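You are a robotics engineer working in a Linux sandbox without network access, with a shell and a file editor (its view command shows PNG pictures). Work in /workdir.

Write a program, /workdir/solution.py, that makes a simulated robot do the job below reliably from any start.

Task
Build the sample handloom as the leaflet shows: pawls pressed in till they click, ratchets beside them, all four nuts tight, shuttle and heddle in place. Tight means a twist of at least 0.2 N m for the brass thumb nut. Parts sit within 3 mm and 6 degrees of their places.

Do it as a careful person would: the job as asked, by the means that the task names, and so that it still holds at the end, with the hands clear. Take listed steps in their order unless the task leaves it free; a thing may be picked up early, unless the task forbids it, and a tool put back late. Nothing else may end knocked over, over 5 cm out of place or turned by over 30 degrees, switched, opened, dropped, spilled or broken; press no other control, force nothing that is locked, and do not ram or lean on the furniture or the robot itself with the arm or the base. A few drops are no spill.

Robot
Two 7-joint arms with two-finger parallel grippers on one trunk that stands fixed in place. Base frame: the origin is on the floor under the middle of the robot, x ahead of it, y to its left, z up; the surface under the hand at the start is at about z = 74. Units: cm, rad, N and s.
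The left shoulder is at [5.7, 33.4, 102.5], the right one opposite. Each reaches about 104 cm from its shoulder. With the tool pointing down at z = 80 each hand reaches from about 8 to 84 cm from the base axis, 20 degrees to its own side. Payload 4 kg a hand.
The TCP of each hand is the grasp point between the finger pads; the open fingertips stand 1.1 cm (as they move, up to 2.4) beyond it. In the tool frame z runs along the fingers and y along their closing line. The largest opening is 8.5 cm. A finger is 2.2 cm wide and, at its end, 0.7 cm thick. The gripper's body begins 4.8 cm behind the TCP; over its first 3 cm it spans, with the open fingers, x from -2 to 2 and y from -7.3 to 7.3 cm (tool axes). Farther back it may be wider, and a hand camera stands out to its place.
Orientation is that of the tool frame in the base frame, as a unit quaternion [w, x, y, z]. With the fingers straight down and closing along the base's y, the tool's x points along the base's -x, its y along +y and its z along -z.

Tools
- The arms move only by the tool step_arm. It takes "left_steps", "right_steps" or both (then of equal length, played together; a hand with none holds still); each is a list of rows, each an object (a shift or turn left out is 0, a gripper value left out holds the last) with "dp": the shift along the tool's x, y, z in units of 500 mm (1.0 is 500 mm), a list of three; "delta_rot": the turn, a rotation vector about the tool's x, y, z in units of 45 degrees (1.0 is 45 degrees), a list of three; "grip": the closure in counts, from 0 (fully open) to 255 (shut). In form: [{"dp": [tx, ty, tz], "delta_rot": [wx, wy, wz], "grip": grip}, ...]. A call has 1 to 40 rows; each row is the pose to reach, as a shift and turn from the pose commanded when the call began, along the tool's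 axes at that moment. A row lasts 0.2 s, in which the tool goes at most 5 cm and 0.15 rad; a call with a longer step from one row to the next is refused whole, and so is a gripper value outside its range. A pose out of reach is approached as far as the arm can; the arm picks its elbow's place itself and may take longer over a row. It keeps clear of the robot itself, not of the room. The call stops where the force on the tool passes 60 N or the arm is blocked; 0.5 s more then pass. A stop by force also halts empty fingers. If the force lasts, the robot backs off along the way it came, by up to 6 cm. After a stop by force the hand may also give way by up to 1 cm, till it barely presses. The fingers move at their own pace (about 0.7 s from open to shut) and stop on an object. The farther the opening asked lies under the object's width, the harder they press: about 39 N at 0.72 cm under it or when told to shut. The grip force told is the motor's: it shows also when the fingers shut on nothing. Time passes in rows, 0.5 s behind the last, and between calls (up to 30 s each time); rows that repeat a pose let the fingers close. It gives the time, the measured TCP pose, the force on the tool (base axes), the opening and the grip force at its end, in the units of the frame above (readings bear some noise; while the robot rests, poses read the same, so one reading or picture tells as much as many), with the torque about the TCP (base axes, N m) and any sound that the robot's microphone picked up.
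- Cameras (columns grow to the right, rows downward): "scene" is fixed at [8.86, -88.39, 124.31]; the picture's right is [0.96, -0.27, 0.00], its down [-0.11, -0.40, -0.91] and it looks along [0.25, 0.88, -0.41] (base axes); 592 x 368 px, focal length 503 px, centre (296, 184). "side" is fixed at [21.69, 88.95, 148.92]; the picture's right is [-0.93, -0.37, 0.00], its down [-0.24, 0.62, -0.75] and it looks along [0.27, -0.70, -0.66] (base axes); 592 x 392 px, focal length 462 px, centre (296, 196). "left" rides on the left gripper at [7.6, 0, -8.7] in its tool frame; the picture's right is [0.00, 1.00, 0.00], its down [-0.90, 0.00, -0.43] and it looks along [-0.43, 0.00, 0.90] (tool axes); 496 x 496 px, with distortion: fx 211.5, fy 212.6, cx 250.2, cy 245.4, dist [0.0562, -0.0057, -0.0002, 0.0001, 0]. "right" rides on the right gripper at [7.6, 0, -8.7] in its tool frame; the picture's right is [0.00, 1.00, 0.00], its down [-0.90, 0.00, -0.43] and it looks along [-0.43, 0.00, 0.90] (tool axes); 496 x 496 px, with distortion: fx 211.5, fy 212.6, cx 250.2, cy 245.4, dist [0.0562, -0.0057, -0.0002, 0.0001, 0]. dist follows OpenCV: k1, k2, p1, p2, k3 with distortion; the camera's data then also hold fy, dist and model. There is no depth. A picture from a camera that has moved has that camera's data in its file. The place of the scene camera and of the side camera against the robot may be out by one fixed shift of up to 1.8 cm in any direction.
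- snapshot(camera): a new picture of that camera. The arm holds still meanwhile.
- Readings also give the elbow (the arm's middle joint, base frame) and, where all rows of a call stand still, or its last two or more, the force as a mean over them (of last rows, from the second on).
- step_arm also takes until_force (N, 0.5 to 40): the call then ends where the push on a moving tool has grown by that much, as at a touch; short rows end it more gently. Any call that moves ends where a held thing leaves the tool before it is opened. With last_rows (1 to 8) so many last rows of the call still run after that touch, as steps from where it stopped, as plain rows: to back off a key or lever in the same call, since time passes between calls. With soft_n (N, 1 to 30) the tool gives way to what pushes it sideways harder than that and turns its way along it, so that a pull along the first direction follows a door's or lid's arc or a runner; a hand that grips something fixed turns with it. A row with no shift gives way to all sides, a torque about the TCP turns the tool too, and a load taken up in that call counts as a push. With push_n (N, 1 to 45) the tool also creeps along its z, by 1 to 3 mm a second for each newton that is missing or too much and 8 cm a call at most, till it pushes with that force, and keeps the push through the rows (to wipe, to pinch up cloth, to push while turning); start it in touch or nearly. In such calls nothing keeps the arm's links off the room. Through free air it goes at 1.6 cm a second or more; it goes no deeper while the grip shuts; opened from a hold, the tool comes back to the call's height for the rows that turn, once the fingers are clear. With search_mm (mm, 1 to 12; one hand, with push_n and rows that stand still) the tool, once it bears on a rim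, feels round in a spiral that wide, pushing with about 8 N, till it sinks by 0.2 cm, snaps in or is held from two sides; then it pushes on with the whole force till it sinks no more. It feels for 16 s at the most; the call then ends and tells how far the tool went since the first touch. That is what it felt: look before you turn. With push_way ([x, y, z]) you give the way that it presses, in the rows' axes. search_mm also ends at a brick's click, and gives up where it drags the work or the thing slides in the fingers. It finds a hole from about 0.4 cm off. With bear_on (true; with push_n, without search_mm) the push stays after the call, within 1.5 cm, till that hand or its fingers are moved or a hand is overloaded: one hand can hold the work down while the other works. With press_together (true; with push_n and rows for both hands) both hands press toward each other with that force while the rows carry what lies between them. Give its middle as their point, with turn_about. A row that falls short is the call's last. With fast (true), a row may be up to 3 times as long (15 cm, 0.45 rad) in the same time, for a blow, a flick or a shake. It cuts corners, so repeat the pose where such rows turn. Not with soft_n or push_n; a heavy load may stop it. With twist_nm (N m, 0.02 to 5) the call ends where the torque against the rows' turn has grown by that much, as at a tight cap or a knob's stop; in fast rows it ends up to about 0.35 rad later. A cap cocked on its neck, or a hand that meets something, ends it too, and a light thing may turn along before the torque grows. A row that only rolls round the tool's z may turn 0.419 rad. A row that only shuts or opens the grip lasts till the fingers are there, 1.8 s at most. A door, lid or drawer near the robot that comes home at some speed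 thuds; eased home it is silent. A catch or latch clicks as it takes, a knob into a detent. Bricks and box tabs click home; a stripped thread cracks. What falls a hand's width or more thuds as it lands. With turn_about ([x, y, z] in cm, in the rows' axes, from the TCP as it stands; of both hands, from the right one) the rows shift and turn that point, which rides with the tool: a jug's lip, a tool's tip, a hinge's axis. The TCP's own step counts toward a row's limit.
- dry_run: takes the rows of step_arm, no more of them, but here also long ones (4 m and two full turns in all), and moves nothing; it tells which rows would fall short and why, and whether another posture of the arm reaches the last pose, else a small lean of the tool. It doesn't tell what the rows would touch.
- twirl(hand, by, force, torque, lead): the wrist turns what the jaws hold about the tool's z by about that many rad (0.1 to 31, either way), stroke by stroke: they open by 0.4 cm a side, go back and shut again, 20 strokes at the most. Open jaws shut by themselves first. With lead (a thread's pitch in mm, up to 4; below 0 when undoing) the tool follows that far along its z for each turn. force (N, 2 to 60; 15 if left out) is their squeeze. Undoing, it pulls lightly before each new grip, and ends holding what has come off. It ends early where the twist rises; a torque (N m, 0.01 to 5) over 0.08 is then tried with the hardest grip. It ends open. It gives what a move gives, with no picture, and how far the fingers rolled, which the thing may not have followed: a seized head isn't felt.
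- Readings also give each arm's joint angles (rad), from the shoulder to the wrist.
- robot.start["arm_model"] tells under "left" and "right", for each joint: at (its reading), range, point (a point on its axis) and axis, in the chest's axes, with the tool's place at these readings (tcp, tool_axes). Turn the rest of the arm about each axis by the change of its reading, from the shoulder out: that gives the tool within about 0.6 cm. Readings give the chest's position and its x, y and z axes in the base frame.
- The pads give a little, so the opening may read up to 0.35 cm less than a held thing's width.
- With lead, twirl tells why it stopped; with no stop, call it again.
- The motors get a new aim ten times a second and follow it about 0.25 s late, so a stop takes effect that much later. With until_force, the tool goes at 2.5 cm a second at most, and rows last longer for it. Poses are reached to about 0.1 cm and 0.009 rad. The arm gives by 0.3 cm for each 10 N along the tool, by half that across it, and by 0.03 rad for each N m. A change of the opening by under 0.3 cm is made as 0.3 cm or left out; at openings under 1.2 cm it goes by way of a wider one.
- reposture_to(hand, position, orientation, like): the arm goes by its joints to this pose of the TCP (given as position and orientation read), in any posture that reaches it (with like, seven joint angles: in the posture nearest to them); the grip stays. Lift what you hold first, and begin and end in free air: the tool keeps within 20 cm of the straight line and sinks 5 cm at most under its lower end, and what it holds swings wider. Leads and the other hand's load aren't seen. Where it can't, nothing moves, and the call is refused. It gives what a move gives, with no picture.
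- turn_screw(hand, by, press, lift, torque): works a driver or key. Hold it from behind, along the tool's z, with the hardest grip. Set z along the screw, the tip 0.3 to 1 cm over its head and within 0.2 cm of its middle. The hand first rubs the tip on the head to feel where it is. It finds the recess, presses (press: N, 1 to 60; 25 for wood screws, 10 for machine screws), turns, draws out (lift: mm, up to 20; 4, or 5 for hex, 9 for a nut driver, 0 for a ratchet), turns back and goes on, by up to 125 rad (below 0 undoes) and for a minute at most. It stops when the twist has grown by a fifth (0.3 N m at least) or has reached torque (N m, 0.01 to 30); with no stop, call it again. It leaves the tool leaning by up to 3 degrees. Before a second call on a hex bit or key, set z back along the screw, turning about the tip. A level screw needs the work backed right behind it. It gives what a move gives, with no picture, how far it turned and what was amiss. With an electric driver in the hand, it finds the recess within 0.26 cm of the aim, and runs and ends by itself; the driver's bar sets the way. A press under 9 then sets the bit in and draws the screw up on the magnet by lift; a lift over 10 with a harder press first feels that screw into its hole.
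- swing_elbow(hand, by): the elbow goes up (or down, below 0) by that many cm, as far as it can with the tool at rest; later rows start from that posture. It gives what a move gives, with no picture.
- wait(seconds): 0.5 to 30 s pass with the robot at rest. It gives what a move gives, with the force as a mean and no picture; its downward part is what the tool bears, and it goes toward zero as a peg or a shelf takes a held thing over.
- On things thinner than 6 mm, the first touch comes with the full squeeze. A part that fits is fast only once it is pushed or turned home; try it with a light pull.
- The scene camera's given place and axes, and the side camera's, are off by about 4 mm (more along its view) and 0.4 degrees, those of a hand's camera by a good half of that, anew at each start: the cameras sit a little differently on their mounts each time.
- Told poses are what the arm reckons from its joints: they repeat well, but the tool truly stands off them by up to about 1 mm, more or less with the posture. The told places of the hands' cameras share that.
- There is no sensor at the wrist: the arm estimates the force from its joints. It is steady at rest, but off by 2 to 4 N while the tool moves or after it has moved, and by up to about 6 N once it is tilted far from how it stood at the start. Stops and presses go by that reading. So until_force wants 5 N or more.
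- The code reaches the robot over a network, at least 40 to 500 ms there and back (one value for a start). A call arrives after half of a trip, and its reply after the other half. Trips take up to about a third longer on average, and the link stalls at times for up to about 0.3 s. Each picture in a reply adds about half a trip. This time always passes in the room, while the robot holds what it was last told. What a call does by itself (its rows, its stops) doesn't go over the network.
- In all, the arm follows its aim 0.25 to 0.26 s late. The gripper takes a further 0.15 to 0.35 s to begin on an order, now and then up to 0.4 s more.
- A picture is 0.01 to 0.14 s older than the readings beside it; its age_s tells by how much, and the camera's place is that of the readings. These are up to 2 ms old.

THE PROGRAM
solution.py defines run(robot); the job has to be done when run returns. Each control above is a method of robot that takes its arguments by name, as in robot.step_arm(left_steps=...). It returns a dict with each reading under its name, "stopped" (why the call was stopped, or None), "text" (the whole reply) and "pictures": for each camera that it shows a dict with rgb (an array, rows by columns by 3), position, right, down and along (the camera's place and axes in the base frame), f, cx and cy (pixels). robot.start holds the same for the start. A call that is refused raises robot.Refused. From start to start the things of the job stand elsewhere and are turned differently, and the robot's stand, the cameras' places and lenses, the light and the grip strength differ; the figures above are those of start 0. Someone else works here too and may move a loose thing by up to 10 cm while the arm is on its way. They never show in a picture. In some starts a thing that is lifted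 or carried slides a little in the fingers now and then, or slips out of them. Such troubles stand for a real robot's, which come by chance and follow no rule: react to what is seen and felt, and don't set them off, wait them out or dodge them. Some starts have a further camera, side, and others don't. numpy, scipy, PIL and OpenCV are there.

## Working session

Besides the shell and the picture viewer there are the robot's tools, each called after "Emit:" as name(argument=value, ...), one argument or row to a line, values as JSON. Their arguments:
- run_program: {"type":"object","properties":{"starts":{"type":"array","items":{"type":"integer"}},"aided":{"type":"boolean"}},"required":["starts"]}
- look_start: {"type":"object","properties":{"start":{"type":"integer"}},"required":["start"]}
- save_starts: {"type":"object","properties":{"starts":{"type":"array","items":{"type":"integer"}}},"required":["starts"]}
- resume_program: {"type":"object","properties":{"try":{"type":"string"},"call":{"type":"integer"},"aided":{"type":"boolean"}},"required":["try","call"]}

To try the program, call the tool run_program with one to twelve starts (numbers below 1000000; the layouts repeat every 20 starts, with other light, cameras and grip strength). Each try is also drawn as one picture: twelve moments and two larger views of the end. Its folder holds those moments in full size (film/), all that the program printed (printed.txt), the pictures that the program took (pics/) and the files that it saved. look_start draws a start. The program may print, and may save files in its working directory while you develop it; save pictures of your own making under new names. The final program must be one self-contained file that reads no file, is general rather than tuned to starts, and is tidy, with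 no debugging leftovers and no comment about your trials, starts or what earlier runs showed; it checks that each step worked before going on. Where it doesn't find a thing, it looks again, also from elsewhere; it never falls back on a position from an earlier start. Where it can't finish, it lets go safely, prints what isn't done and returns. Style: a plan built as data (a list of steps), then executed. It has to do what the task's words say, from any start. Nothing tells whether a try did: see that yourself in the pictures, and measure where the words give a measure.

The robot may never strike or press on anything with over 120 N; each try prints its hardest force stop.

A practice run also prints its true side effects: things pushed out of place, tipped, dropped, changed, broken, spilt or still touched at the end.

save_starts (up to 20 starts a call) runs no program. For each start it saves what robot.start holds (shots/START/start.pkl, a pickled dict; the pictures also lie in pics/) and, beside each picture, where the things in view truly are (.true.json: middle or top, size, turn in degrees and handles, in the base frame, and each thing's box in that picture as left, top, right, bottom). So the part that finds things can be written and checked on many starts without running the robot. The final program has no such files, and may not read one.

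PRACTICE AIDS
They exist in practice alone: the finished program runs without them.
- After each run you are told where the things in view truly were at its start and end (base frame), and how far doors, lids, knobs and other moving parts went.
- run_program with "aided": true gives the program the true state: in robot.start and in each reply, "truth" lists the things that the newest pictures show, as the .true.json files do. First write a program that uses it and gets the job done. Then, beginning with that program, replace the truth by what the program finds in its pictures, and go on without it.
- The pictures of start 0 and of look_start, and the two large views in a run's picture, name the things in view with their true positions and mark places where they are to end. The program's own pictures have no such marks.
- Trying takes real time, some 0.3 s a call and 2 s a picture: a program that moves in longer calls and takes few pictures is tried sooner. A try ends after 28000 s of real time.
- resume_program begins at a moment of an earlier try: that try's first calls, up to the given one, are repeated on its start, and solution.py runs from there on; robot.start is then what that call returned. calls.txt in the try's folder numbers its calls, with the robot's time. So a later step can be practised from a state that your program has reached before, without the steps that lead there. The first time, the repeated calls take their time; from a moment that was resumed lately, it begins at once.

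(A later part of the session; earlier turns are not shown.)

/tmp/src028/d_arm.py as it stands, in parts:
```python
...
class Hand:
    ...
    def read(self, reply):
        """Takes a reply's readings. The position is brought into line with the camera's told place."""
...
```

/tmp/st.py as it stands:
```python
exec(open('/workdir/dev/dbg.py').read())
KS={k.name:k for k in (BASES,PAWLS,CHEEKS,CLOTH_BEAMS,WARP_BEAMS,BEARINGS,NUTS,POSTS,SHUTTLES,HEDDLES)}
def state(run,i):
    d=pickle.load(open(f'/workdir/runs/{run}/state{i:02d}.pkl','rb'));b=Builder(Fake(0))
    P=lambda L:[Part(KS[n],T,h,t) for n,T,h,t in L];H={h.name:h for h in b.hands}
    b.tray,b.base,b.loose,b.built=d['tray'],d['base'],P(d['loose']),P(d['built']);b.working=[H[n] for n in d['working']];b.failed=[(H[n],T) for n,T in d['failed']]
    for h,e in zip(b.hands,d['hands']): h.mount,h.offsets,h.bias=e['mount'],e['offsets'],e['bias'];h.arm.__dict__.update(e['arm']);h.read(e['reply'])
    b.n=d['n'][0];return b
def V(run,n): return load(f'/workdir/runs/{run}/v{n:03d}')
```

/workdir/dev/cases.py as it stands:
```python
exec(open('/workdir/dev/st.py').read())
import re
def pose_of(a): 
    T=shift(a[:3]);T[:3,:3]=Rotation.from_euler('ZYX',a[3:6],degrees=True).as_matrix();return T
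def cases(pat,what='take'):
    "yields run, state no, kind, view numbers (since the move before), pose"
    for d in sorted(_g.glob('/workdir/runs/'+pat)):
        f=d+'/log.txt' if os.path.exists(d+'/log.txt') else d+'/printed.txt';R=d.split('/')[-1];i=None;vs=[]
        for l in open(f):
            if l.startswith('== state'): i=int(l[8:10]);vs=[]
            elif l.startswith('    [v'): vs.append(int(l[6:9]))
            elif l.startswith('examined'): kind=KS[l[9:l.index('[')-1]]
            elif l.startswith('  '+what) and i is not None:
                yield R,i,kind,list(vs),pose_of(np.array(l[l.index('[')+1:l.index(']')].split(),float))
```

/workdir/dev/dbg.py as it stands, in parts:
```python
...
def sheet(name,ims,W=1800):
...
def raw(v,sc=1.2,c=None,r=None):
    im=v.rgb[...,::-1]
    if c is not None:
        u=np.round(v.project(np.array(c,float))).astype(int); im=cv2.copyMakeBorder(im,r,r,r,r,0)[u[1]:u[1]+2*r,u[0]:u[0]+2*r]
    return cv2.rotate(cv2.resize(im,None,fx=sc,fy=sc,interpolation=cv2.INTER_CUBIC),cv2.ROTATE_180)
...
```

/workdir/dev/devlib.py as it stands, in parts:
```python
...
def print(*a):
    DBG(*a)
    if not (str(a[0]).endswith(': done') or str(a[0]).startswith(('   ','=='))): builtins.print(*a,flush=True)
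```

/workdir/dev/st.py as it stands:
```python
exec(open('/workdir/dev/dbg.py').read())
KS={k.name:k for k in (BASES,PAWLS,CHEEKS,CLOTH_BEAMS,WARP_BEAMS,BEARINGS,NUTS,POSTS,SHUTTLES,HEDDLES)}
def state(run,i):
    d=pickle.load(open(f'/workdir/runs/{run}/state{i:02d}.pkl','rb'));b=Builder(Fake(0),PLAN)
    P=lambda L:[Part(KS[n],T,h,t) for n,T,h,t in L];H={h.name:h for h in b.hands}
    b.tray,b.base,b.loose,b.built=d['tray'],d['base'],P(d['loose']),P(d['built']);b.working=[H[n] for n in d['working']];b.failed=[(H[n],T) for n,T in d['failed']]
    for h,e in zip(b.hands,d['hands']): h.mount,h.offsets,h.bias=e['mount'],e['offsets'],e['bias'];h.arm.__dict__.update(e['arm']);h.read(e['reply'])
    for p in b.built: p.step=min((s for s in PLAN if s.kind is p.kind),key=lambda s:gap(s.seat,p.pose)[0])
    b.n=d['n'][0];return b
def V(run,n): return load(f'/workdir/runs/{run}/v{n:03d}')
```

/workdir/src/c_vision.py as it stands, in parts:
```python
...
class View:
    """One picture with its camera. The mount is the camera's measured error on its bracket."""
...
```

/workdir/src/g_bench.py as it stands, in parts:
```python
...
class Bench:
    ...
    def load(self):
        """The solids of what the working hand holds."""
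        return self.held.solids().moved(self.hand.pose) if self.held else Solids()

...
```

Emit:
run_program(
  starts=[205,206,211,214,216,217,218,219,204,208,202,215],
)

```text
start 205: the program ran to its end; ended at 1935 s after 685 calls; force stops 0; side effects: none; picture: runs/029_start205/film.png
truly, at the start (base frame, cm): loom cheek middle [64.5, 20.0, 77.3], turned -90.0 degrees; heddle block middle [84.4, 40.5, 75.0], turned 63.0 degrees; loom cheek middle [64.5, 25.2, 77.3], turned -90.0 degrees; heddle block middle [81.6, 32.3, 76.7], turned 26.0 degrees; warp beam middle [61.2, -18.9, 77.2], turned -90.0 degrees; cloth beam middle [61.2, -26.6, 77.2], turned -90.0 degrees; bearing block middle [56.0, 36.0, 75.5], turned 90.0 degrees; bearing block middle [57.7, 43.2, 75.5], turned 132.0 degrees; bearing block middle [48.4, 37.1, 75.5], turned -99.0 degrees; bearing block middle [65.5, 41.5, 75.5], turned -90.0 degrees; rigid heddle middle [64.5, 30.5, 79.2], turned 0.0 degrees; orange stick shuttle middle [64.5, -33.5, 76.2], turned 0.0 degrees; ratchet pawl middle [47.5, -4.5, 78.0], turned -90.0 degrees; ratchet pawl middle [47.5, -10.5, 78.0], turned -90.0 degrees; brass thumb nut middle [51.4, -44.4, 75.1], turned -161.0 degrees; brass thumb nut middle [57.0, -38.2, 75.6], turned 58.0 degrees
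truly, at the end (base frame, cm): loom cheek middle [64.3, 13.8, 78.9], turned -90.0 degrees; heddle block middle [64.3, -9.2, 82.9], turned -90.0 degrees; loom cheek middle [64.3, -9.1, 78.9], turned -90.0 degrees; heddle block middle [64.2, 13.8, 82.9], turned 90.0 degrees; warp beam middle [74.3, 0.7, 81.1], turned 180.0 degrees; cloth beam middle [54.3, 0.7, 81.1], turned 180.0 degrees; bearing block middle [55.3, -9.2, 82.1], turned 90.0 degrees; bearing block middle [55.2, 13.9, 82.1], turned 91.0 degrees; bearing block middle [73.1, -9.1, 82.1], turned -89.0 degrees; bearing block middle [73.1, 13.9, 82.1], turned -91.0 degrees; rigid heddle middle [64.3, 2.4, 86.6], turned 90.0 degrees; orange stick shuttle middle [60.4, 2.3, 81.1], turned -90.0 degrees; ratchet pawl middle [71.2, -11.7, 78.3], turned -90.0 degrees; ratchet pawl middle [57.1, -11.7, 78.3], turned -90.0 degrees; brass thumb nut middle [57.0, -9.1, 83.6], turned -169.0 degrees; brass thumb nut middle [71.4, 13.9, 83.6], turned 50.0 degrees
back pawl: done
front pawl: done
left cheek: done
right cheek: done
warp beam: done
cloth beam: done
back left bearing block: done
front left bearing block: done
back right bearing block: done
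front right bearing block: done
back left nut: done
front left nut: done
back right nut: done
front right nut: done
left heddle block: done
right heddle block: done
shuttle: done
heddle: done

start 206: the program ran to its end; ended at 1742 s after 627 calls; force stops 0; side effects: none; picture: runs/029_start206/film.png
truly, at the start (base frame, cm): loom cheek middle [49.5, 20.0, 77.3], turned -90.0 degrees; heddle block middle [32.2, 23.7, 77.5], turned 15.0 degrees; loom cheek middle [49.5, 25.2, 77.3], turned -90.0 degrees; heddle block middle [67.8, 25.7, 76.7], turned 136.0 degrees; warp beam middle [46.2, -18.9, 77.2], turned -90.0 degrees; cloth beam middle [46.2, -26.6, 77.2], turned -90.0 degrees; bearing block middle [41.3, 35.5, 75.5], turned -153.0 degrees; bearing block middle [33.6, 45.0, 75.3], turned -73.0 degrees; bearing block middle [52.7, 37.2, 75.5], turned -60.0 degrees; bearing block middle [30.9, 30.5, 75.5], turned 33.0 degrees; rigid heddle middle [49.5, 30.5, 79.2], turned 0.0 degrees; orange stick shuttle middle [49.5, -33.5, 76.2], turned 0.0 degrees; ratchet pawl middle [32.5, -4.5, 78.0], turned -90.0 degrees; ratchet pawl middle [32.5, -10.5, 78.0], turned -90.0 degrees; brass thumb nut middle [41.8, -45.2, 74.8], turned -5.0 degrees; brass thumb nut middle [48.3, -38.0, 75.6], turned 118.0 degrees
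truly, at the end (base frame, cm): loom cheek middle [48.9, 14.3, 78.9], turned -91.0 degrees; heddle block middle [48.9, 14.3, 82.9], turned 89.0 degrees; loom cheek middle [48.6, -8.7, 78.9], turned -91.0 degrees; heddle block middle [48.6, -8.7, 82.9], turned -91.0 degrees; warp beam middle [58.7, 1.0, 81.1], turned 179.0 degrees; cloth beam middle [38.8, 1.4, 81.1], turned 179.0 degrees; bearing block middle [57.7, 14.2, 82.1], turned -90.0 degrees; bearing block middle [40.0, 14.6, 82.1], turned 87.0 degrees; bearing block middle [57.4, -8.8, 82.1], turned -90.0 degrees; bearing block middle [39.7, -8.6, 82.1], turned 89.0 degrees; rigid heddle middle [48.8, 2.8, 86.6], turned 89.0 degrees; orange stick shuttle middle [45.0, 2.8, 81.1], turned 89.0 degrees; ratchet pawl middle [55.6, -11.4, 78.3], turned -90.0 degrees; ratchet pawl middle [41.5, -11.2, 78.3], turned -91.0 degrees; brass thumb nut middle [41.3, -8.6, 83.6], turned -20.0 degrees; brass thumb nut middle [41.7, 14.4, 83.6], turned 104.0 degrees
back pawl: done
front pawl: done
left cheek: done
right cheek: done
warp beam: done
cloth beam: done
back left bearing block: done
front left bearing block: done
back right bearing block: done
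front right bearing block: done
back left nut: done
front left nut: done
back right nut: done
front right nut: done
left heddle block: done
right heddle block: done
shuttle: done
heddle: done

start 211: the program ran to its end; ended at 1331 s after 626 calls; force stops 1, the hardest at 60 N; side effects: none; picture: runs/029_start211/film.png
truly, at the start (base frame, cm): loom cheek middle [44.5, 15.0, 77.3], turned -90.0 degrees; heddle block middle [54.5, 31.0, 77.7], turned 90.0 degrees; loom cheek middle [44.5, 20.2, 77.3], turned -90.0 degrees; heddle block middle [49.7, 38.1, 77.5], turned -51.0 degrees; warp beam middle [41.2, -23.9, 77.2], turned -90.0 degrees; cloth beam middle [41.2, -31.6, 77.2], turned -90.0 degrees; bearing block middle [34.4, 34.2, 75.5], turned 140.0 degrees; bearing block middle [23.8, 18.2, 75.5], turned 55.0 degrees; bearing block middle [47.6, 30.4, 75.5], turned 90.0 degrees; bearing block middle [41.2, 39.2, 75.5], turned -147.0 degrees; rigid heddle middle [44.5, 25.5, 79.2], turned 0.0 degrees; orange stick shuttle middle [44.5, -38.5, 76.2], turned 0.0 degrees; ratchet pawl middle [27.5, -9.5, 78.0], turned -90.0 degrees; ratchet pawl middle [27.5, -15.5, 78.0], turned -90.0 degrees; brass thumb nut middle [37.0, -45.0, 75.6], turned -90.0 degrees; brass thumb nut middle [43.0, -45.0, 75.6], turned -90.0 degrees
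truly, at the end (base frame, cm): loom cheek middle [48.0, 9.1, 78.9], turned -93.0 degrees; heddle block middle [43.5, 35.8, 77.5], turned 87.0 degrees; loom cheek middle [46.7, -13.9, 78.9], turned -93.0 degrees; heddle block middle [56.1, 35.6, 76.6], turned -4.0 degrees; warp beam middle [57.3, -4.6, 81.1], turned 177.0 degrees; cloth beam middle [37.3, -3.5, 81.1], turned 177.0 degrees; bearing block middle [39.1, 9.6, 82.1], turned 87.0 degrees; bearing block middle [55.5, -14.4, 82.1], turned -93.0 degrees; bearing block middle [54.5, 30.1, 75.5], turned 85.0 degrees; bearing block middle [56.8, 8.5, 82.1], turned -94.0 degrees; rigid heddle middle [49.2, 25.7, 79.2], turned -4.0 degrees; orange stick shuttle middle [45.2, -38.2, 76.2], turned -4.0 degrees; ratchet pawl middle [53.6, -16.8, 78.3], turned -93.0 degrees; ratchet pawl middle [39.5, -16.1, 78.3], turned -94.0 degrees; brass thumb nut middle [37.4, -44.2, 75.6], turned -94.0 degrees; brass thumb nut middle [43.3, -44.6, 75.6], turned -94.0 degrees
back pawl: done
front pawl: done
left cheek: done
right cheek: done
warp beam: done
cloth beam: done
back left bearing block: done
front left bearing block: done
back right bearing block: done
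front right bearing block: the bearing block is not squarely between the fingers
front right bearing block: no hand can take the bearing block as it lies
front right bearing block: no hand can take the bearing block as it lies
front right bearing block: the bearing block is not squarely between the fingers
front right bearing block: the bearing block is no longer where it was
front right bearing block: the bearing block is no longer where it was
front right bearing block: no hand can take the bearing block as it lies
front right bearing block: the bearing block is not squarely between the fingers
front right bearing block: the bearing block is not squarely between the fingers
Stopped: the front right bearing block could not be put in. Not done: front right bearing block, back left nut, front left nut, back right nut, front right nut, left heddle block, right heddle block, shuttle, heddle.

start 214: the program ran to its end; ended at 2090 s after 625 calls; force stops 0; side effects: none; picture: runs/029_start214/film.png
truly, at the start (base frame, cm): loom cheek middle [49.5, 20.0, 77.3], turned -90.0 degrees; heddle block middle [42.4, 35.4, 77.5], turned -115.0 degrees; loom cheek middle [59.6, 26.8, 77.3], turned -93.0 degrees; heddle block middle [67.9, 37.7, 76.7], turned 124.0 degrees; warp beam middle [46.2, -18.9, 77.2], turned -90.0 degrees; cloth beam middle [46.2, -26.6, 77.2], turned -90.0 degrees; bearing block middle [31.9, 37.1, 75.5], turned 36.0 degrees; bearing block middle [28.8, 17.6, 75.5], turned 83.0 degrees; bearing block middle [52.8, 35.2, 75.5], turned -136.0 degrees; bearing block middle [30.9, 29.7, 75.5], turned -34.0 degrees; rigid heddle middle [49.5, 30.5, 79.2], turned 0.0 degrees; orange stick shuttle middle [49.5, -33.5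, 76.2], turned 0.0 degrees; ratchet pawl middle [32.5, -4.5, 78.0], turned -90.0 degrees; ratchet pawl middle [32.5, -10.5, 78.0], turned -90.0 degrees; brass thumb nut middle [41.8, -42.3, 75.6], turned 0.0 degrees; brass thumb nut middle [48.1, -38.6, 75.6], turned -17.0 degrees
truly, at the end (base frame, cm): loom cheek middle [48.6, 13.2, 78.9], turned -90.0 degrees; heddle block middle [48.8, -9.8, 82.9], turned -90.0 degrees; loom cheek middle [48.7, -9.8, 78.9], turned -90.0 degrees; heddle block middle [48.6, 13.2, 82.9], turned 90.0 degrees; warp beam middle [58.7, 0.1, 81.1], turned -180.0 degrees; cloth beam middle [38.7, -0.1, 81.1], turned -180.0 degrees; bearing block middle [57.5, 13.3, 82.1], turned -89.0 degrees; bearing block middle [39.6, 13.1, 82.1], turned 91.0 degrees; bearing block middle [57.6, -9.7, 82.1], turned -89.0 degrees; bearing block middle [39.7, -9.8, 82.1], turned 91.0 degrees; rigid heddle middle [48.7, 1.8, 86.6], turned -90.0 degrees; orange stick shuttle middle [44.9, 1.7, 81.1], turned -90.0 degrees; ratchet pawl middle [41.6, -12.4, 78.3], turned -89.0 degrees; ratchet pawl middle [55.7, -12.3, 78.3], turned -180.0 degrees; brass thumb nut middle [41.4, 13.2, 83.6], turned -3.0 degrees; brass thumb nut middle [55.9, -9.7, 83.6], turned -15.0 degrees
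back pawl: done
front pawl: done
left cheek: done
right cheek: done
warp beam: done
cloth beam: done
back left bearing block: done
front left bearing block: done
back right bearing block: done
front right bearing block: the bearing block is not squarely between the fingers
A bearing block is no longer where it was.
front right bearing block: done
back left nut: done
front left nut: done
back right nut: done
front right nut: done
left heddle block: done
right heddle block: done
shuttle: done
heddle: done

start 216: the program ran to its end; ended at 1863 s after 699 calls; force stops 0; side effects: none; picture: runs/029_start216/film.png
truly, at the start (base frame, cm): loom cheek middle [64.5, 10.0, 77.3], turned -90.0 degrees; heddle block middle [73.8, 23.4, 77.5], turned 88.0 degrees; loom cheek middle [64.5, 15.2, 77.3], turned -90.0 degrees; heddle block middle [84.5, 28.6, 76.7], turned -145.0 degrees; warp beam middle [61.2, -28.9, 77.2], turned -90.0 degrees; cloth beam middle [61.2, -36.6, 77.2], turned -90.0 degrees; bearing block middle [52.5, 30.8, 75.5], turned 79.0 degrees; bearing block middle [46.2, 21.6, 75.5], turned -76.0 degrees; bearing block middle [47.2, 12.2, 75.5], turned 73.0 degrees; bearing block middle [64.8, 32.4, 75.5], turned -150.0 degrees; rigid heddle middle [64.5, 20.5, 79.2], turned 0.0 degrees; orange stick shuttle middle [64.5, -43.5, 76.2], turned 0.0 degrees; ratchet pawl middle [47.5, -14.5, 78.0], turned -90.0 degrees; ratchet pawl middle [47.5, -20.5, 78.0], turned -90.0 degrees; brass thumb nut middle [50.0, -50.1, 75.6], turned 26.0 degrees; brass thumb nut middle [56.5, -54.5, 75.1], turned -75.0 degrees
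truly, at the end (base frame, cm): loom cheek middle [61.5, 4.9, 78.9], turned -89.0 degrees; heddle block middle [61.5, 4.9, 82.9], turned 91.0 degrees; loom cheek middle [61.8, -18.1, 78.9], turned -89.0 degrees; heddle block middle [61.8, -18.1, 82.9], turned -89.0 degrees; warp beam middle [71.6, -8.2, 81.1], turned -179.0 degrees; cloth beam middle [51.6, -8.5, 81.1], turned -179.0 degrees; bearing block middle [52.8, -18.3, 82.1], turned 91.0 degrees; bearing block middle [70.4, 5.0, 82.1], turned -89.0 degrees; bearing block middle [52.6, 4.7, 82.1], turned 92.0 degrees; bearing block middle [70.7, -17.9, 82.1], turned -89.0 degrees; rigid heddle middle [61.6, -6.6, 86.6], turned -89.0 degrees; orange stick shuttle middle [57.9, -6.7, 81.1], turned -89.0 degrees; ratchet pawl middle [54.7, -20.8, 78.3], turned -90.0 degrees; ratchet pawl middle [68.8, -20.6, 78.3], turned -89.0 degrees; brass thumb nut middle [68.7, 5.0, 83.6], turned 18.0 degrees; brass thumb nut middle [54.6, -18.2, 83.6], turned -82.0 degrees
back pawl: done
front pawl: done
left cheek: done
right cheek: done
warp beam: done
cloth beam: done
back left bearing block: done
front left bearing block: done
back right bearing block: done
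front right bearing block: done
back left nut: done
front left nut: done
back right nut: done
front right nut: done
left heddle block: done
right heddle block: done
shuttle: done
heddle: done

start 217: the program ran to its end; ended at 2185 s after 850 calls; force stops 0; side effects: none; picture: runs/029_start217/film.png
truly, at the start (base frame, cm): loom cheek middle [59.5, 20.0, 77.3], turned -90.0 degrees; heddle block middle [69.5, 36.0, 77.7], turned 90.0 degrees; loom cheek middle [59.5, 25.2, 77.3], turned -90.0 degrees; heddle block middle [76.0, 35.7, 76.7], turned -77.0 degrees; warp beam middle [56.2, -18.9, 77.2], turned -90.0 degrees; cloth beam middle [56.2, -26.6, 77.2], turned -90.0 degrees; bearing block middle [58.8, 35.7, 75.5], turned 109.0 degrees; bearing block middle [49.5, 44.5, 75.5], turned 88.0 degrees; bearing block middle [44.0, 40.3, 75.5], turned 5.0 degrees; bearing block middle [58.5, 41.1, 75.5], turned -66.0 degrees; rigid heddle middle [59.5, 30.5, 79.2], turned 0.0 degrees; orange stick shuttle middle [59.5, -33.5, 76.2], turned 0.0 degrees; ratchet pawl middle [42.5, -4.5, 78.0], turned -90.0 degrees; ratchet pawl middle [42.5, -10.5, 78.0], turned -90.0 degrees; brass thumb nut middle [52.3, -44.3, 75.2], turned -4.0 degrees; brass thumb nut middle [59.8, -45.5, 75.3], turned 8.0 degrees
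truly, at the end (base frame, cm): loom cheek middle [59.6, 13.5, 78.9], turned -90.0 degrees; heddle block middle [59.6, 13.5, 82.9], turned 90.0 degrees; loom cheek middle [59.5, -9.5, 78.9], turned -90.0 degrees; heddle block middle [59.5, -9.5, 82.9], turned -90.0 degrees; warp beam middle [69.5, 0.3, 81.1], turned 180.0 degrees; cloth beam middle [49.6, 0.3, 81.1], turned 180.0 degrees; bearing block middle [50.6, -9.4, 82.1], turned 90.0 degrees; bearing block middle [50.9, 13.6, 82.1], turned 90.0 degrees; bearing block middle [68.6, 13.5, 82.1], turned -90.0 degrees; bearing block middle [68.4, -9.6, 82.1], turned -91.0 degrees; rigid heddle middle [59.5, 1.9, 86.6], turned 90.0 degrees; orange stick shuttle middle [55.9, 2.2, 81.1], turned 90.0 degrees; ratchet pawl middle [66.5, -12.1, 78.3], turned -91.0 degrees; ratchet pawl middle [52.4, -12.0, 78.3], turned -91.0 degrees; brass thumb nut middle [66.7, -9.5, 83.6], turned -33.0 degrees; brass thumb nut middle [52.3, -9.4, 83.6], turned -95.0 degrees
back pawl: a pawl slipped out of the right hand
back pawl: done
front pawl: no hand can take the pawl as it lies
front pawl: the pawl has slid too far in the fingers
front pawl: done
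left cheek: done
right cheek: done
warp beam: done
cloth beam: done
back left bearing block: done
front left bearing block: done
back right bearing block: done
front right bearing block: done
back left nut: done
front left nut: done
back right nut: done
front right nut: done
left heddle block: done
right heddle block: done
shuttle: done
heddle: done

start 218: the program ran to its end; ended at 1968 s after 708 calls; force stops 0; side effects: none; picture: runs/029_start218/film.png
truly, at the start (base frame, cm): loom cheek middle [59.5, 15.0, 77.3], turned -90.0 degrees; heddle block middle [69.5, 31.0, 77.7], turned 90.0 degrees; loom cheek middle [59.5, 20.2, 77.3], turned -90.0 degrees; heddle block middle [79.7, 35.0, 75.0], turned 116.0 degrees; warp beam middle [56.1, -23.9, 77.2], turned -90.0 degrees; cloth beam middle [56.2, -31.6, 77.2], turned -90.0 degrees; bearing block middle [48.5, 30.9, 75.5], turned 110.0 degrees; bearing block middle [39.9, 18.1, 75.5], turned -68.0 degrees; bearing block middle [60.5, 31.0, 75.5], turned -90.0 degrees; bearing block middle [40.7, 24.5, 75.5], turned 130.0 degrees; rigid heddle middle [59.5, 25.5, 79.2], turned 0.0 degrees; orange stick shuttle middle [59.5, -38.5, 76.2], turned 0.0 degrees; ratchet pawl middle [42.5, -9.5, 78.0], turned -90.0 degrees; ratchet pawl middle [42.5, -15.5, 78.0], turned -90.0 degrees; brass thumb nut middle [46.5, -43.2, 75.6], turned 122.0 degrees; brass thumb nut middle [51.8, -43.2, 75.6], turned 178.0 degrees
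truly, at the end (base frame, cm): loom cheek middle [59.4, 9.2, 78.9], turned -89.0 degrees; heddle block middle [59.4, 9.2, 82.9], turned 91.0 degrees; loom cheek middle [59.6, -13.8, 78.9], turned -90.0 degrees; heddle block middle [59.6, -13.8, 82.9], turned -89.0 degrees; warp beam middle [69.5, -3.9, 81.1], turned -179.0 degrees; cloth beam middle [49.5, -3.9, 81.1], turned -179.0 degrees; bearing block middle [68.5, -13.7, 82.1], turned -90.0 degrees; bearing block middle [68.3, 9.2, 82.1], turned -90.0 degrees; bearing block middle [50.6, -13.9, 82.1], turned 91.0 degrees; bearing block middle [50.4, 9.3, 82.1], turned 87.0 degrees; rigid heddle middle [59.5, -2.2, 86.6], turned -89.0 degrees; orange stick shuttle middle [55.7, -2.4, 81.1], turned -90.0 degrees; ratchet pawl middle [52.5, -16.5, 78.3], turned -90.0 degrees; ratchet pawl middle [66.6, -16.3, 78.3], turned -90.0 degrees; brass thumb nut middle [66.5, 9.3, 83.6], turned 120.0 degrees; brass thumb nut middle [66.7, -13.7, 83.6], turned 169.0 degrees
back pawl: done
front pawl: done
left cheek: done
right cheek: done
warp beam: done
cloth beam: done
back left bearing block: done
front left bearing block: done
back right bearing block: done
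front right bearing block: done
back left nut: done
front left nut: done
back right nut: done
front right nut: done
left heddle block: done
right heddle block: done
shuttle: done
heddle: a heddle slipped out of the left hand
heddle: done

start 219: the program ran to its end; ended at 1970 s after 696 calls; force stops 0; side effects: none; picture: runs/029_start219/film.png
truly, at the start (base frame, cm): loom cheek middle [44.5, 15.0, 77.3], turned -90.0 degrees; heddle block middle [60.7, 37.6, 75.2], turned -143.0 degrees; loom cheek middle [44.5, 20.2, 77.3], turned -90.0 degrees; heddle block middle [63.9, 35.0, 76.7], turned 114.0 degrees; warp beam middle [41.2, -23.9, 77.2], turned -90.0 degrees; cloth beam middle [41.2, -31.6, 77.2], turned -90.0 degrees; bearing block middle [30.8, 31.4, 75.5], turned 120.0 degrees; bearing block middle [39.1, 40.9, 75.1], turned -103.0 degrees; bearing block middle [39.7, 31.4, 75.5], turned 179.0 degrees; bearing block middle [27.0, 13.1, 75.5], turned -59.0 degrees; rigid heddle middle [44.5, 25.5, 79.2], turned 0.0 degrees; orange stick shuttle middle [44.5, -38.5, 76.2], turned 0.0 degrees; ratchet pawl middle [27.5, -9.5, 78.0], turned -90.0 degrees; ratchet pawl middle [27.5, -15.5, 78.0], turned -90.0 degrees; brass thumb nut middle [32.0, -49.4, 74.9], turned 26.0 degrees; brass thumb nut middle [43.3, -48.3, 75.6], turned 177.0 degrees
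truly, at the end (base frame, cm): loom cheek middle [45.0, 7.8, 78.9], turned -92.0 degrees; heddle block middle [44.1, -15.3, 82.9], turned -92.0 degrees; loom cheek middle [44.1, -15.2, 78.9], turned -93.0 degrees; heddle block middle [45.1, 7.8, 82.9], turned 88.0 degrees; warp beam middle [54.5, -5.8, 81.1], turned 178.0 degrees; cloth beam middle [34.5, -4.9, 81.1], turned 178.0 degrees; bearing block middle [53.0, -15.7, 82.1], turned -93.0 degrees; bearing block middle [35.2, -14.9, 82.1], turned 88.0 degrees; bearing block middle [54.0, 7.4, 82.1], turned -92.0 degrees; bearing block middle [36.1, 8.1, 82.1], turned 88.0 degrees; rigid heddle middle [44.6, -3.8, 86.6], turned 88.0 degrees; orange stick shuttle middle [40.7, -3.6, 81.1], turned 88.0 degrees; ratchet pawl middle [51.1, -18.1, 78.3], turned -92.0 degrees; ratchet pawl middle [37.0, -17.6, 78.3], turned -92.0 degrees; brass thumb nut middle [36.9, -15.0, 83.6], turned 33.0 degrees; brass thumb nut middle [52.2, 7.5, 83.6], turned 161.0 degrees
back pawl: the back pawl has not gone home
back pawl: done
front pawl: done
left cheek: done
right cheek: done
warp beam: done
cloth beam: done
back left bearing block: done
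front left bearing block: done
back right bearing block: done
front right bearing block: done
back left nut: done
front left nut: done
back right nut: done
front right nut: done
left heddle block: done
right heddle block: done
shuttle: done
heddle: done

start 204: the program ran to its end; ended at 1819 s after 672 calls; force stops 0; side effects: none; picture: runs/029_start204/film.png
truly, at the start (base frame, cm): loom cheek middle [44.5, 15.0, 77.3], turned -90.0 degrees; heddle block middle [34.7, 32.6, 77.5], turned -75.0 degrees; loom cheek middle [44.5, 20.2, 77.3], turned -90.0 degrees; heddle block middle [61.8, 26.6, 76.7], turned 36.0 degrees; warp beam middle [41.2, -23.9, 77.2], turned -90.0 degrees; cloth beam middle [41.2, -31.6, 77.2], turned -90.0 degrees; bearing block middle [36.3, 28.5, 75.5], turned -92.0 degrees; bearing block middle [28.2, 40.4, 75.3], turned -144.0 degrees; bearing block middle [45.5, 31.0, 75.5], turned -90.0 degrees; bearing block middle [25.3, 30.7, 75.5], turned 177.0 degrees; rigid heddle middle [44.5, 25.5, 79.2], turned 0.0 degrees; orange stick shuttle middle [44.5, -38.5, 76.2], turned 0.0 degrees; ratchet pawl middle [27.5, -9.5, 78.0], turned -90.0 degrees; ratchet pawl middle [27.5, -15.5, 78.0], turned -90.0 degrees; brass thumb nut middle [30.3, -46.0, 75.6], turned 26.0 degrees; brass thumb nut middle [36.0, -50.0, 75.3], turned -171.0 degrees
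truly, at the end (base frame, cm): loom cheek middle [44.3, 8.9, 78.9], turned -89.0 degrees; heddle block middle [44.2, 9.0, 82.9], turned 91.0 degrees; loom cheek middle [44.5, -14.1, 78.9], turned -89.0 degrees; heddle block middle [44.5, -14.1, 82.9], turned -89.0 degrees; warp beam middle [54.4, -4.1, 81.1], turned -179.0 degrees; cloth beam middle [34.4, -4.3, 81.1], turned -179.0 degrees; bearing block middle [35.6, -14.2, 82.1], turned 92.0 degrees; bearing block middle [53.1, 9.0, 82.1], turned -90.0 degrees; bearing block middle [35.4, 8.8, 82.1], turned 91.0 degrees; bearing block middle [53.4, -14.0, 82.1], turned -89.0 degrees; rigid heddle middle [44.4, -2.5, 86.6], turned -89.0 degrees; orange stick shuttle middle [40.6, -2.6, 81.1], turned -89.0 degrees; ratchet pawl middle [51.5, -16.6, 78.3], turned -89.0 degrees; ratchet pawl middle [37.4, -16.8, 78.3], turned -90.0 degrees; brass thumb nut middle [37.1, 8.8, 83.6], turned 16.0 degrees; brass thumb nut middle [37.3, -14.2, 83.6], turned 147.0 degrees
back pawl: done
front pawl: done
left cheek: done
right cheek: done
warp beam: done
cloth beam: done
back left bearing block: done
front left bearing block: done
back right bearing block: done
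front right bearing block: done
back left nut: done
front left nut: done
back right nut: done
front right nut: done
left heddle block: done
right heddle block: done
shuttle: done
heddle: done

start 208: the program ran to its end; ended at 2039 s after 751 calls; force stops 0; side effects: none; picture: runs/029_start208/film.png
truly, at the start (base frame, cm): loom cheek middle [64.5, 15.0, 77.3], turned -90.0 degrees; heddle block middle [74.5, 31.0, 77.7], turned 90.0 degrees; loom cheek middle [69.8, 20.5, 77.3], turned 92.0 degrees; heddle block middle [83.2, 27.9, 76.7], turned 37.0 degrees; warp beam middle [61.2, -23.9, 77.2], turned -90.0 degrees; cloth beam middle [61.2, -31.6, 77.2], turned -90.0 degrees; bearing block middle [52.9, 30.5, 75.5], turned -76.0 degrees; bearing block middle [53.5, 37.7, 75.5], turned -95.0 degrees; bearing block middle [63.4, 32.2, 75.5], turned 104.0 degrees; bearing block middle [65.5, 36.5, 75.5], turned -90.0 degrees; rigid heddle middle [64.5, 25.5, 79.2], turned 0.0 degrees; orange stick shuttle middle [64.5, -38.5, 76.2], turned 0.0 degrees; ratchet pawl middle [47.5, -9.5, 78.0], turned -90.0 degrees; ratchet pawl middle [47.5, -15.5, 78.0], turned -90.0 degrees; brass thumb nut middle [54.5, -43.5, 75.6], turned 163.0 degrees; brass thumb nut middle [59.8, -47.7, 75.6], turned 165.0 degrees
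truly, at the end (base frame, cm): loom cheek middle [64.5, 8.8, 78.9], turned -90.0 degrees; heddle block middle [64.5, 8.8, 82.9], turned 90.0 degrees; loom cheek middle [64.6, -14.3, 78.9], turned 91.0 degrees; heddle block middle [64.7, -14.3, 82.9], turned -90.0 degrees; warp beam middle [74.6, -4.4, 81.1], turned -180.0 degrees; cloth beam middle [54.6, -4.4, 81.1], turned -179.0 degrees; bearing block middle [73.5, -14.1, 82.1], turned -89.0 degrees; bearing block middle [55.6, 8.7, 82.1], turned 90.0 degrees; bearing block middle [55.8, -14.2, 82.1], turned 90.0 degrees; bearing block middle [73.4, 8.8, 82.1], turned -90.0 degrees; rigid heddle middle [64.6, -2.7, 86.6], turned 90.0 degrees; orange stick shuttle middle [60.9, -2.7, 81.1], turned 91.0 degrees; ratchet pawl middle [57.6, -16.9, 78.3], turned -90.0 degrees; ratchet pawl middle [71.7, -16.8, 78.3], turned -90.0 degrees; brass thumb nut middle [71.7, 8.8, 83.6], turned 166.0 degrees; brass thumb nut middle [57.4, -14.3, 83.6], turned -158.0 degrees
back pawl: done
front pawl: done
left cheek: done
right cheek: done
warp beam: done
cloth beam: done
back left bearing block: done
front left bearing block: done
back right bearing block: done
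front right bearing block: done
back left nut: done
front left nut: done
back right nut: a thumb nut slipped out of the right hand
back right nut: done
front right nut: done
left heddle block: done
right heddle block: done
shuttle: a shuttle slipped out of the right hand
shuttle: done
heddle: done

start 202: the program ran to its end; ended at 1999 s after 693 calls; force stops 0; side effects: none; picture: runs/029_start202/film.png
truly, at the start (base frame, cm): loom cheek middle [64.5, 25.0, 77.3], turned -90.0 degrees; heddle block middle [74.2, 43.5, 77.7], turned -122.0 degrees; loom cheek middle [64.5, 30.2, 77.3], turned -90.0 degrees; heddle block middle [84.0, 40.3, 76.7], turned 43.0 degrees; warp beam middle [61.2, -13.9, 77.2], turned -90.0 degrees; cloth beam middle [61.2, -21.6, 77.2], turned -90.0 degrees; bearing block middle [54.7, 41.1, 75.5], turned -148.0 degrees; bearing block middle [50.1, 50.4, 75.3], turned 63.0 degrees; bearing block middle [47.6, 44.2, 75.5], turned 118.0 degrees; bearing block middle [65.5, 46.5, 75.5], turned -90.0 degrees; rigid heddle middle [64.5, 35.5, 79.2], turned 0.0 degrees; orange stick shuttle middle [64.5, -28.5, 76.2], turned 0.0 degrees; ratchet pawl middle [47.5, 0.5, 78.0], turned -90.0 degrees; ratchet pawl middle [47.5, -5.5, 78.0], turned -90.0 degrees; brass thumb nut middle [50.5, -36.1, 75.6], turned 164.0 degrees; brass thumb nut middle [55.0, -40.2, 74.8], turned 169.0 degrees
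truly, at the end (base frame, cm): loom cheek middle [61.0, 18.0, 78.9], turned -88.0 degrees; heddle block middle [61.1, 18.1, 82.9], turned 92.0 degrees; loom cheek middle [62.0, -4.8, 78.9], turned -88.0 degrees; heddle block middle [62.0, -4.9, 82.9], turned -88.0 degrees; warp beam middle [71.6, 5.3, 81.1], turned -178.0 degrees; cloth beam middle [51.6, 4.5, 81.1], turned -178.0 degrees; bearing block middle [70.8, -4.6, 82.1], turned -88.0 degrees; bearing block middle [53.1, -5.3, 82.1], turned 93.0 degrees; bearing block middle [52.1, 17.7, 82.1], turned 93.0 degrees; bearing block middle [70.0, 18.4, 82.1], turned -87.0 degrees; rigid heddle middle [61.5, 6.6, 86.6], turned -88.0 degrees; orange stick shuttle middle [57.7, 6.5, 81.1], turned -87.0 degrees; ratchet pawl middle [55.0, -7.8, 78.3], turned -88.0 degrees; ratchet pawl middle [69.1, -7.2, 78.3], turned -88.0 degrees; brass thumb nut middle [68.3, 18.4, 83.6], turned 168.0 degrees; brass thumb nut middle [53.9, 17.8, 83.6], turned 159.0 degrees
back pawl: done
front pawl: done
left cheek: done
right cheek: done
warp beam: done
cloth beam: done
back left bearing block: done
front left bearing block: done
back right bearing block: done
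front right bearing block: done
back left nut: done
front left nut: done
back right nut: done
front right nut: done
left heddle block: done
right heddle block: done
shuttle: done
heddle: done

start 215: the program ran to its end; ended at 2038 s after 696 calls; force stops 0; side effects: none; picture: runs/029_start215/film.png
truly, at the start (base frame, cm): loom cheek middle [64.5, 30.0, 77.3], turned -90.0 degrees; heddle block middle [59.3, 44.6, 77.5], turned -40.0 degrees; loom cheek middle [64.5, 35.2, 77.3], turned -90.0 degrees; heddle block middle [79.8, 51.5, 76.7], turned 165.0 degrees; warp beam middle [61.2, -8.9, 77.2], turned -90.0 degrees; cloth beam middle [61.2, -16.6, 77.2], turned -90.0 degrees; bearing block middle [49.8, 41.8, 75.5], turned -169.0 degrees; bearing block middle [56.8, 54.1, 75.5], turned -139.0 degrees; bearing block middle [65.5, 46.0, 75.5], turned -90.0 degrees; bearing block middle [45.9, 31.6, 75.5], turned 45.0 degrees; rigid heddle middle [64.5, 40.5, 79.2], turned 0.0 degrees; orange stick shuttle middle [64.5, -23.5, 76.2], turned 0.0 degrees; ratchet pawl middle [47.5, 5.5, 78.0], turned -90.0 degrees; ratchet pawl middle [47.5, -0.5, 78.0], turned -90.0 degrees; brass thumb nut middle [54.3, -30.8, 75.6], turned -176.0 degrees; brass thumb nut middle [58.9, -35.1, 74.8], turned 155.0 degrees
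truly, at the end (base frame, cm): loom cheek middle [61.5, 26.2, 78.9], turned -90.0 degrees; heddle block middle [61.4, 3.1, 82.9], turned -90.0 degrees; loom cheek middle [61.4, 3.1, 78.9], turned -90.0 degrees; heddle block middle [61.5, 26.2, 82.9], turned 90.0 degrees; warp beam middle [71.5, 13.1, 81.1], turned 180.0 degrees; cloth beam middle [51.5, 13.1, 81.1], turned 180.0 degrees; bearing block middle [70.5, 3.1, 82.1], turned -90.0 degrees; bearing block middle [70.5, 26.1, 82.1], turned -90.0 degrees; bearing block middle [52.6, 3.2, 82.1], turned 91.0 degrees; bearing block middle [52.6, 26.3, 82.1], turned 90.0 degrees; rigid heddle middle [61.5, 14.7, 86.6], turned 90.0 degrees; orange stick shuttle middle [57.8, 14.5, 81.1], turned -90.0 degrees; ratchet pawl middle [68.5, 0.5, 78.3], turned -90.0 degrees; ratchet pawl middle [54.4, 0.6, 78.3], turned -90.0 degrees; brass thumb nut middle [68.8, 26.1, 83.6], turned 176.0 degrees; brass thumb nut middle [54.4, 26.2, 83.6], turned 145.0 degrees
back pawl: done
front pawl: done
left cheek: done
right cheek: done
warp beam: done
cloth beam: done
back left bearing block: done
front left bearing block: done
back right bearing block: done
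front right bearing block: done
back left nut: done
front left nut: done
back right nut: done
front right nut: done
left heddle block: done
right heddle block: done
shuttle: done
heddle: done
```

```bash
cd /workdir; cp solution.py dev/solution_029.py; cp -r src /tmp/src029; ls runs/029_start211 runs/029_start211/pics | head -30; ls runs/029_start211/pics | wc -l; sed -n 1,5p runs/029_start211/calls.txt; grep -n -i "force\|stop" runs/029_start211/calls.txt | head -40
```

```text
runs/029_start211:
calls.txt
film
film.png
pics
printed.txt
solution.py

runs/029_start211/pics:
000_left.json
000_left.png
000_right.json
000_right.png
000_scene.json
000_scene.png
000_side.json
000_side.png
004_right.json
004_right.png
007_right.json
007_right.png
010_right.json
010_right.png
012_right.json
012_right.png
015_right.json
015_right.png
017_right.json
017_right.png
020_right.json
358
1 6.3 s step_arm
2 8.0 s step_arm
3 8.2 s snapshot
4 10.2 s step_arm
5 11.1 s step_arm
```

View /workdir/runs/029_start211/film.png

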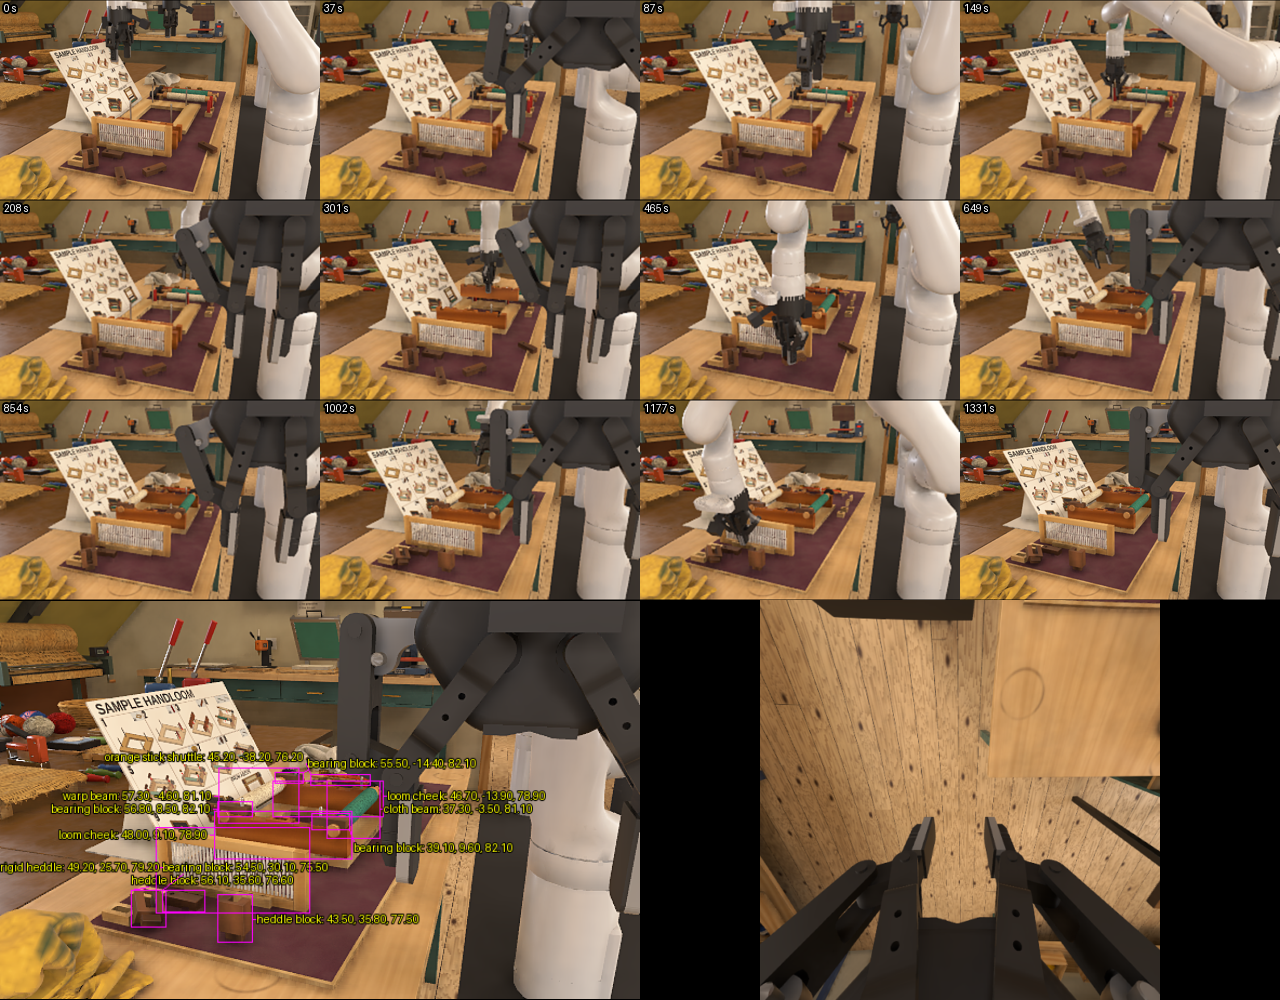

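```bash
cd /workdir; cat runs/029_start211/pics/004_right.json; cat > /tmp/t.py <<'E'
import glob,json,os
calls=[l.split() for l in open('/workdir/runs/029_start211/calls.txt')]
snaps=[c for c in calls if c[3]=='snapshot']
fs=sorted(f for f in glob.glob('/workdir/runs/029_start211/pics/*.json') if '/000_' not in f)
print(len(snaps),len(fs))
for i,(c,f) in enumerate(zip(snaps,fs)):
    if i>85:
        d=json.load(open(f));print(i,c[0],c[1],os.path.basename(f)[:-5],[round(x) for x in d['position']],end=' | ')
E
python3 /tmp/t.py
```

```text
{"position": [34.82, -9.28, 109.72], "right": [0.3415, 0.9399, 0.0007], "down": [0.848, -0.3085, 0.4308], "along": [0.4052, -0.1465, -0.9024], "f": 211.5, "cx": 250.2, "cy": 245.4, "fy": 212.6, "dist": [0.0562, -0.0057, -0.0002, 0.0001, 0], "model": "radial", "age_s": 0.029}175 175
86 304 573.1 345_left [22, 19, 88] | 87 309 584.9 351_left [56, -14, 100] | 88 317 599.2 359_left [54, -14, 99] | 89 319 601.7 361_left [65, -7, 97] | 90 322 611.0 364_left [48, 24, 94] | 91 326 615.5 368_left [40, 35, 93] | 92 330 622.3 373_left [45, 23, 90] | 93 339 644.5 382_right [44, 7, 106] | 94 341 646.7 384_right [44, -11, 106] | 95 343 649.5 387_right [56, -1, 105] | 96 347 669.0 391_left [48, 37, 95] | 97 350 672.6 394_left [56, 26, 99] | 98 362 710.8 407_right [44, 7, 106] | 99 364 713.0 409_right [44, -11, 106] | 100 366 715.1 411_right [56, -1, 105] | 101 371 731.3 417_left [50, 23, 94] | 102 373 734.0 419_left [57, 33, 94] | 103 387 776.4 434_right [45, 8, 106] | 104 389 778.4 436_right [44, -11, 106] | 105 391 781.3 438_right [56, -1, 105] | 106 396 796.2 443_left [30, 7, 102] | 107 399 799.6 446_left [30, 24, 102] | 108 401 801.9 448_left [43, 30, 102] | 109 403 804.5 451_left [43, 8, 102] | 110 405 806.7 453_left [58, 10, 102] | 111 407 809.0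 455_left [63, 28, 102] | 112 409 811.3 457_left [50, 22, 102] | 113 413 823.5 461_right [32, -6, 102] | 114 415 825.7 463_right [36, -22, 102] | 115 417 827.6 465_right [35, -37, 102] | 116 419 830.4 467_right [48, -37, 102] | 117 421 832.2 469_right [61, -36, 102] | 118 423 835.5 471_right [54, -20, 102] | 119 427 860.5 476_left [55, 24, 97] | 120 429 863.2 478_left [62, 34, 96] | 121 431 866.0 480_left [55, 23, 93] | 122 435 871.7 484_left [55, 23, 89] | 123 438 875.2 487_left [38, 28, 92] | 124 447 891.2 496_left [50, 24, 95] | 125 449 893.9 498_left [57, 33, 94] | 126 453 901.0 503_left [48, 22, 90] | 127 464 924.9 514_right [45, 7, 106] | 128 466 927.0 516_right [45, -11, 106] | 129 468 929.9 518_right [29, 0, 103] | 130 473 953.1 524_left [50, 36, 95] | 131 477 959.7 528_left [50, 22, 94] | 132 480 965.1 531_left [62, 32, 97] | 133 483 985.7 534_left [48, 25, 91] | 134 489 1000.6 540_right [46, 8, 106] | 135 491 1002.7 543_right [46, -11, 106] | 136 493 1005.7 545_right [31, 0, 103] | 137 498 1024.9 550_left [52, 37, 95] | 138 501 1028.6 553_left [61, 26, 99] | 139 504 1033.3 556_left [44, 42, 91] | 140 506 1045.1 558_left [49, 41, 89] | 141 512 1061.9 565_right [46, 8, 106] | 142 514 1064.1 567_right [46, -11, 106] | 143 516 1066.2 569_right [58, -1, 105] | 144 521 1080.6 574_left [29, 7, 102] | 145 523 1083.1 576_left [30, 24, 102] | 146 525 1085.3 578_left [43, 30, 102] | 147 527 1087.8 580_left [43, 8, 102] | 148 529 1090.0 582_left [58, 10, 102] | 149 531 1092.4 584_left [62, 28, 102] | 150 534 1095.4 587_left [51, 22, 102] | 151 538 1105.9 591_right [32, -6, 102] | 152 540 1107.9 593_right [36, -22, 102] | 153 542 1109.9 595_right [34, -37, 102] | 154 545 1112.9 598_right [48, -37, 102] | 155 548 1115.7 601_right [60, -37, 102] | 156 550 1118.1 604_right [55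, -19, 102] | 157 555 1149.3 609_left [52, 24, 95] | 158 557 1152.0 611_left [59, 33, 94] | 159 572 1196.2 627_right [46, 8, 106] | 160 574 1198.3 629_right [46, -11, 106] | 161 576 1201.2 631_right [31, 0, 103] | 162 577 1204.2 632_right [31, 0, 103] | 163 579 1207.5 634_right [47, 15, 98] | 164 584 1225.3 639_left [54, 24, 95] | 165 586 1228.1 641_left [61, 33, 94] | 166 588 1232.4 643_left [44, 28, 93] | 167 590 1246.7 646_left [54, 26, 92] | 168 600 1270.2 656_right [47, 8, 106] | 169 602 1272.3 658_right [47, -11, 106] | 170 604 1274.4 660_right [59, -1, 105] | 171 609 1291.8 665_left [55, 36, 95] | 172 613 1298.4 669_left [55, 22, 95] | 173 617 1305.6 673_left [47, 41, 91] | 174 619 1311.5 675_left [55, 41, 88] | 
```

```bash
cd /workdir; cat >> dev/st.py <<'E'
def pics(run):
    import json
    calls=[l.split() for l in open(f'/workdir/runs/{run}/calls.txt')];sn=[c for c in calls if c[3]=='snapshot']
    fs=sorted((f for f in _g.glob(f'/workdir/runs/{run}/pics/*.json') if '/000_' not in f),key=lambda f:int(os.path.basename(f).split('_')[0]))
    return [(int(c[0]),float(c[1]),f[:-5]) for c,f in zip(sn,fs)]
def P(run,i):
    import json
    c,t,f=pics(run)[i];d=json.load(open(f+'.json'));d['rgb']=cv2.imread(f+'.png')[...,::-1].copy();v=View(d);v.tag='%d c%d %.0fs'%(i,c,t);return v
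def tagged(v,sc=0.9,**k):
    im=raw(v,sc,**k).copy();cv2.putText(im,v.tag,(4,16),0,0.55,(0,255,255),2);return im
E
cat > /tmp/t.py <<'E'
exec(open('/workdir/dev/cases.py').read())
sheet('a',[tagged(P('029_start211',i)) for i in (90,91,92,96,97,101,102,111,119,120,123,124)])
E
OMP_NUM_THREADS=1 python3 -W ignore /tmp/t.py; sed -n 326,392p runs/029_start211/calls.txt | tr '\n' ';'
```

```text
326 615.5 s snapshot;327 618.9 s step_arm;328 620.8 s step_arm;329 622.1 s step_arm;330 622.3 s snapshot;331 623.3 s step_arm;332 625.8 s step_arm;333 628.2 s step_arm;334 630.1 s step_arm;335 631.2 s step_arm;336 632.8 s step_arm;337 636.8 s step_arm;338 644.4 s step_arm;339 644.5 s snapshot;340 646.5 s step_arm;341 646.7 s snapshot;342 649.4 s step_arm;343 649.5 s snapshot;344 661.9 s step_arm;345 667.9 s step_arm;346 668.8 s step_arm;347 669.0 s snapshot;348 670.1 s step_arm;349 672.4 s step_arm;350 672.6 s snapshot;351 686.2 s step_arm;352 687.5 s step_arm;353 690.2 s step_arm;354 692.5 s step_arm;355 693.4 s step_arm;356 694.7 s step_arm;357 696.2 s step_arm;358 697.3 s step_arm;359 698.4 s step_arm;360 703.9 s step_arm;361 710.6 s step_arm;362 710.8 s snapshot;363 712.8 s step_arm;364 713.0 s snapshot;365 714.9 s step_arm;366 715.1 s snapshot;367 724.5 s step_arm;368 725.4 s step_arm;369 730.2 s step_arm;370 731.1 s step_arm;371 731.3 s snapshot;372 733.8 s step_arm;373 734.0 s snapshot;374 746.0 s step_arm;375 751.1 s step_arm;376 752.4 s step_arm;377 755.1 s step_arm;378 757.3 s step_arm;379 758.2 s step_arm;380 759.5 s step_arm;381 761.0 s step_arm;382 762.1 s step_arm;383 763.2 s step_arm;384 768.5 s step_arm;385 769.4 s step_arm;386 776.2 s step_arm;387 776.4 s snapshot;388 778.2 s step_arm;389 778.4 s snapshot;390 781.1 s step_arm;391 781.3 s snapshot;392 789.3 s step_arm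;
```

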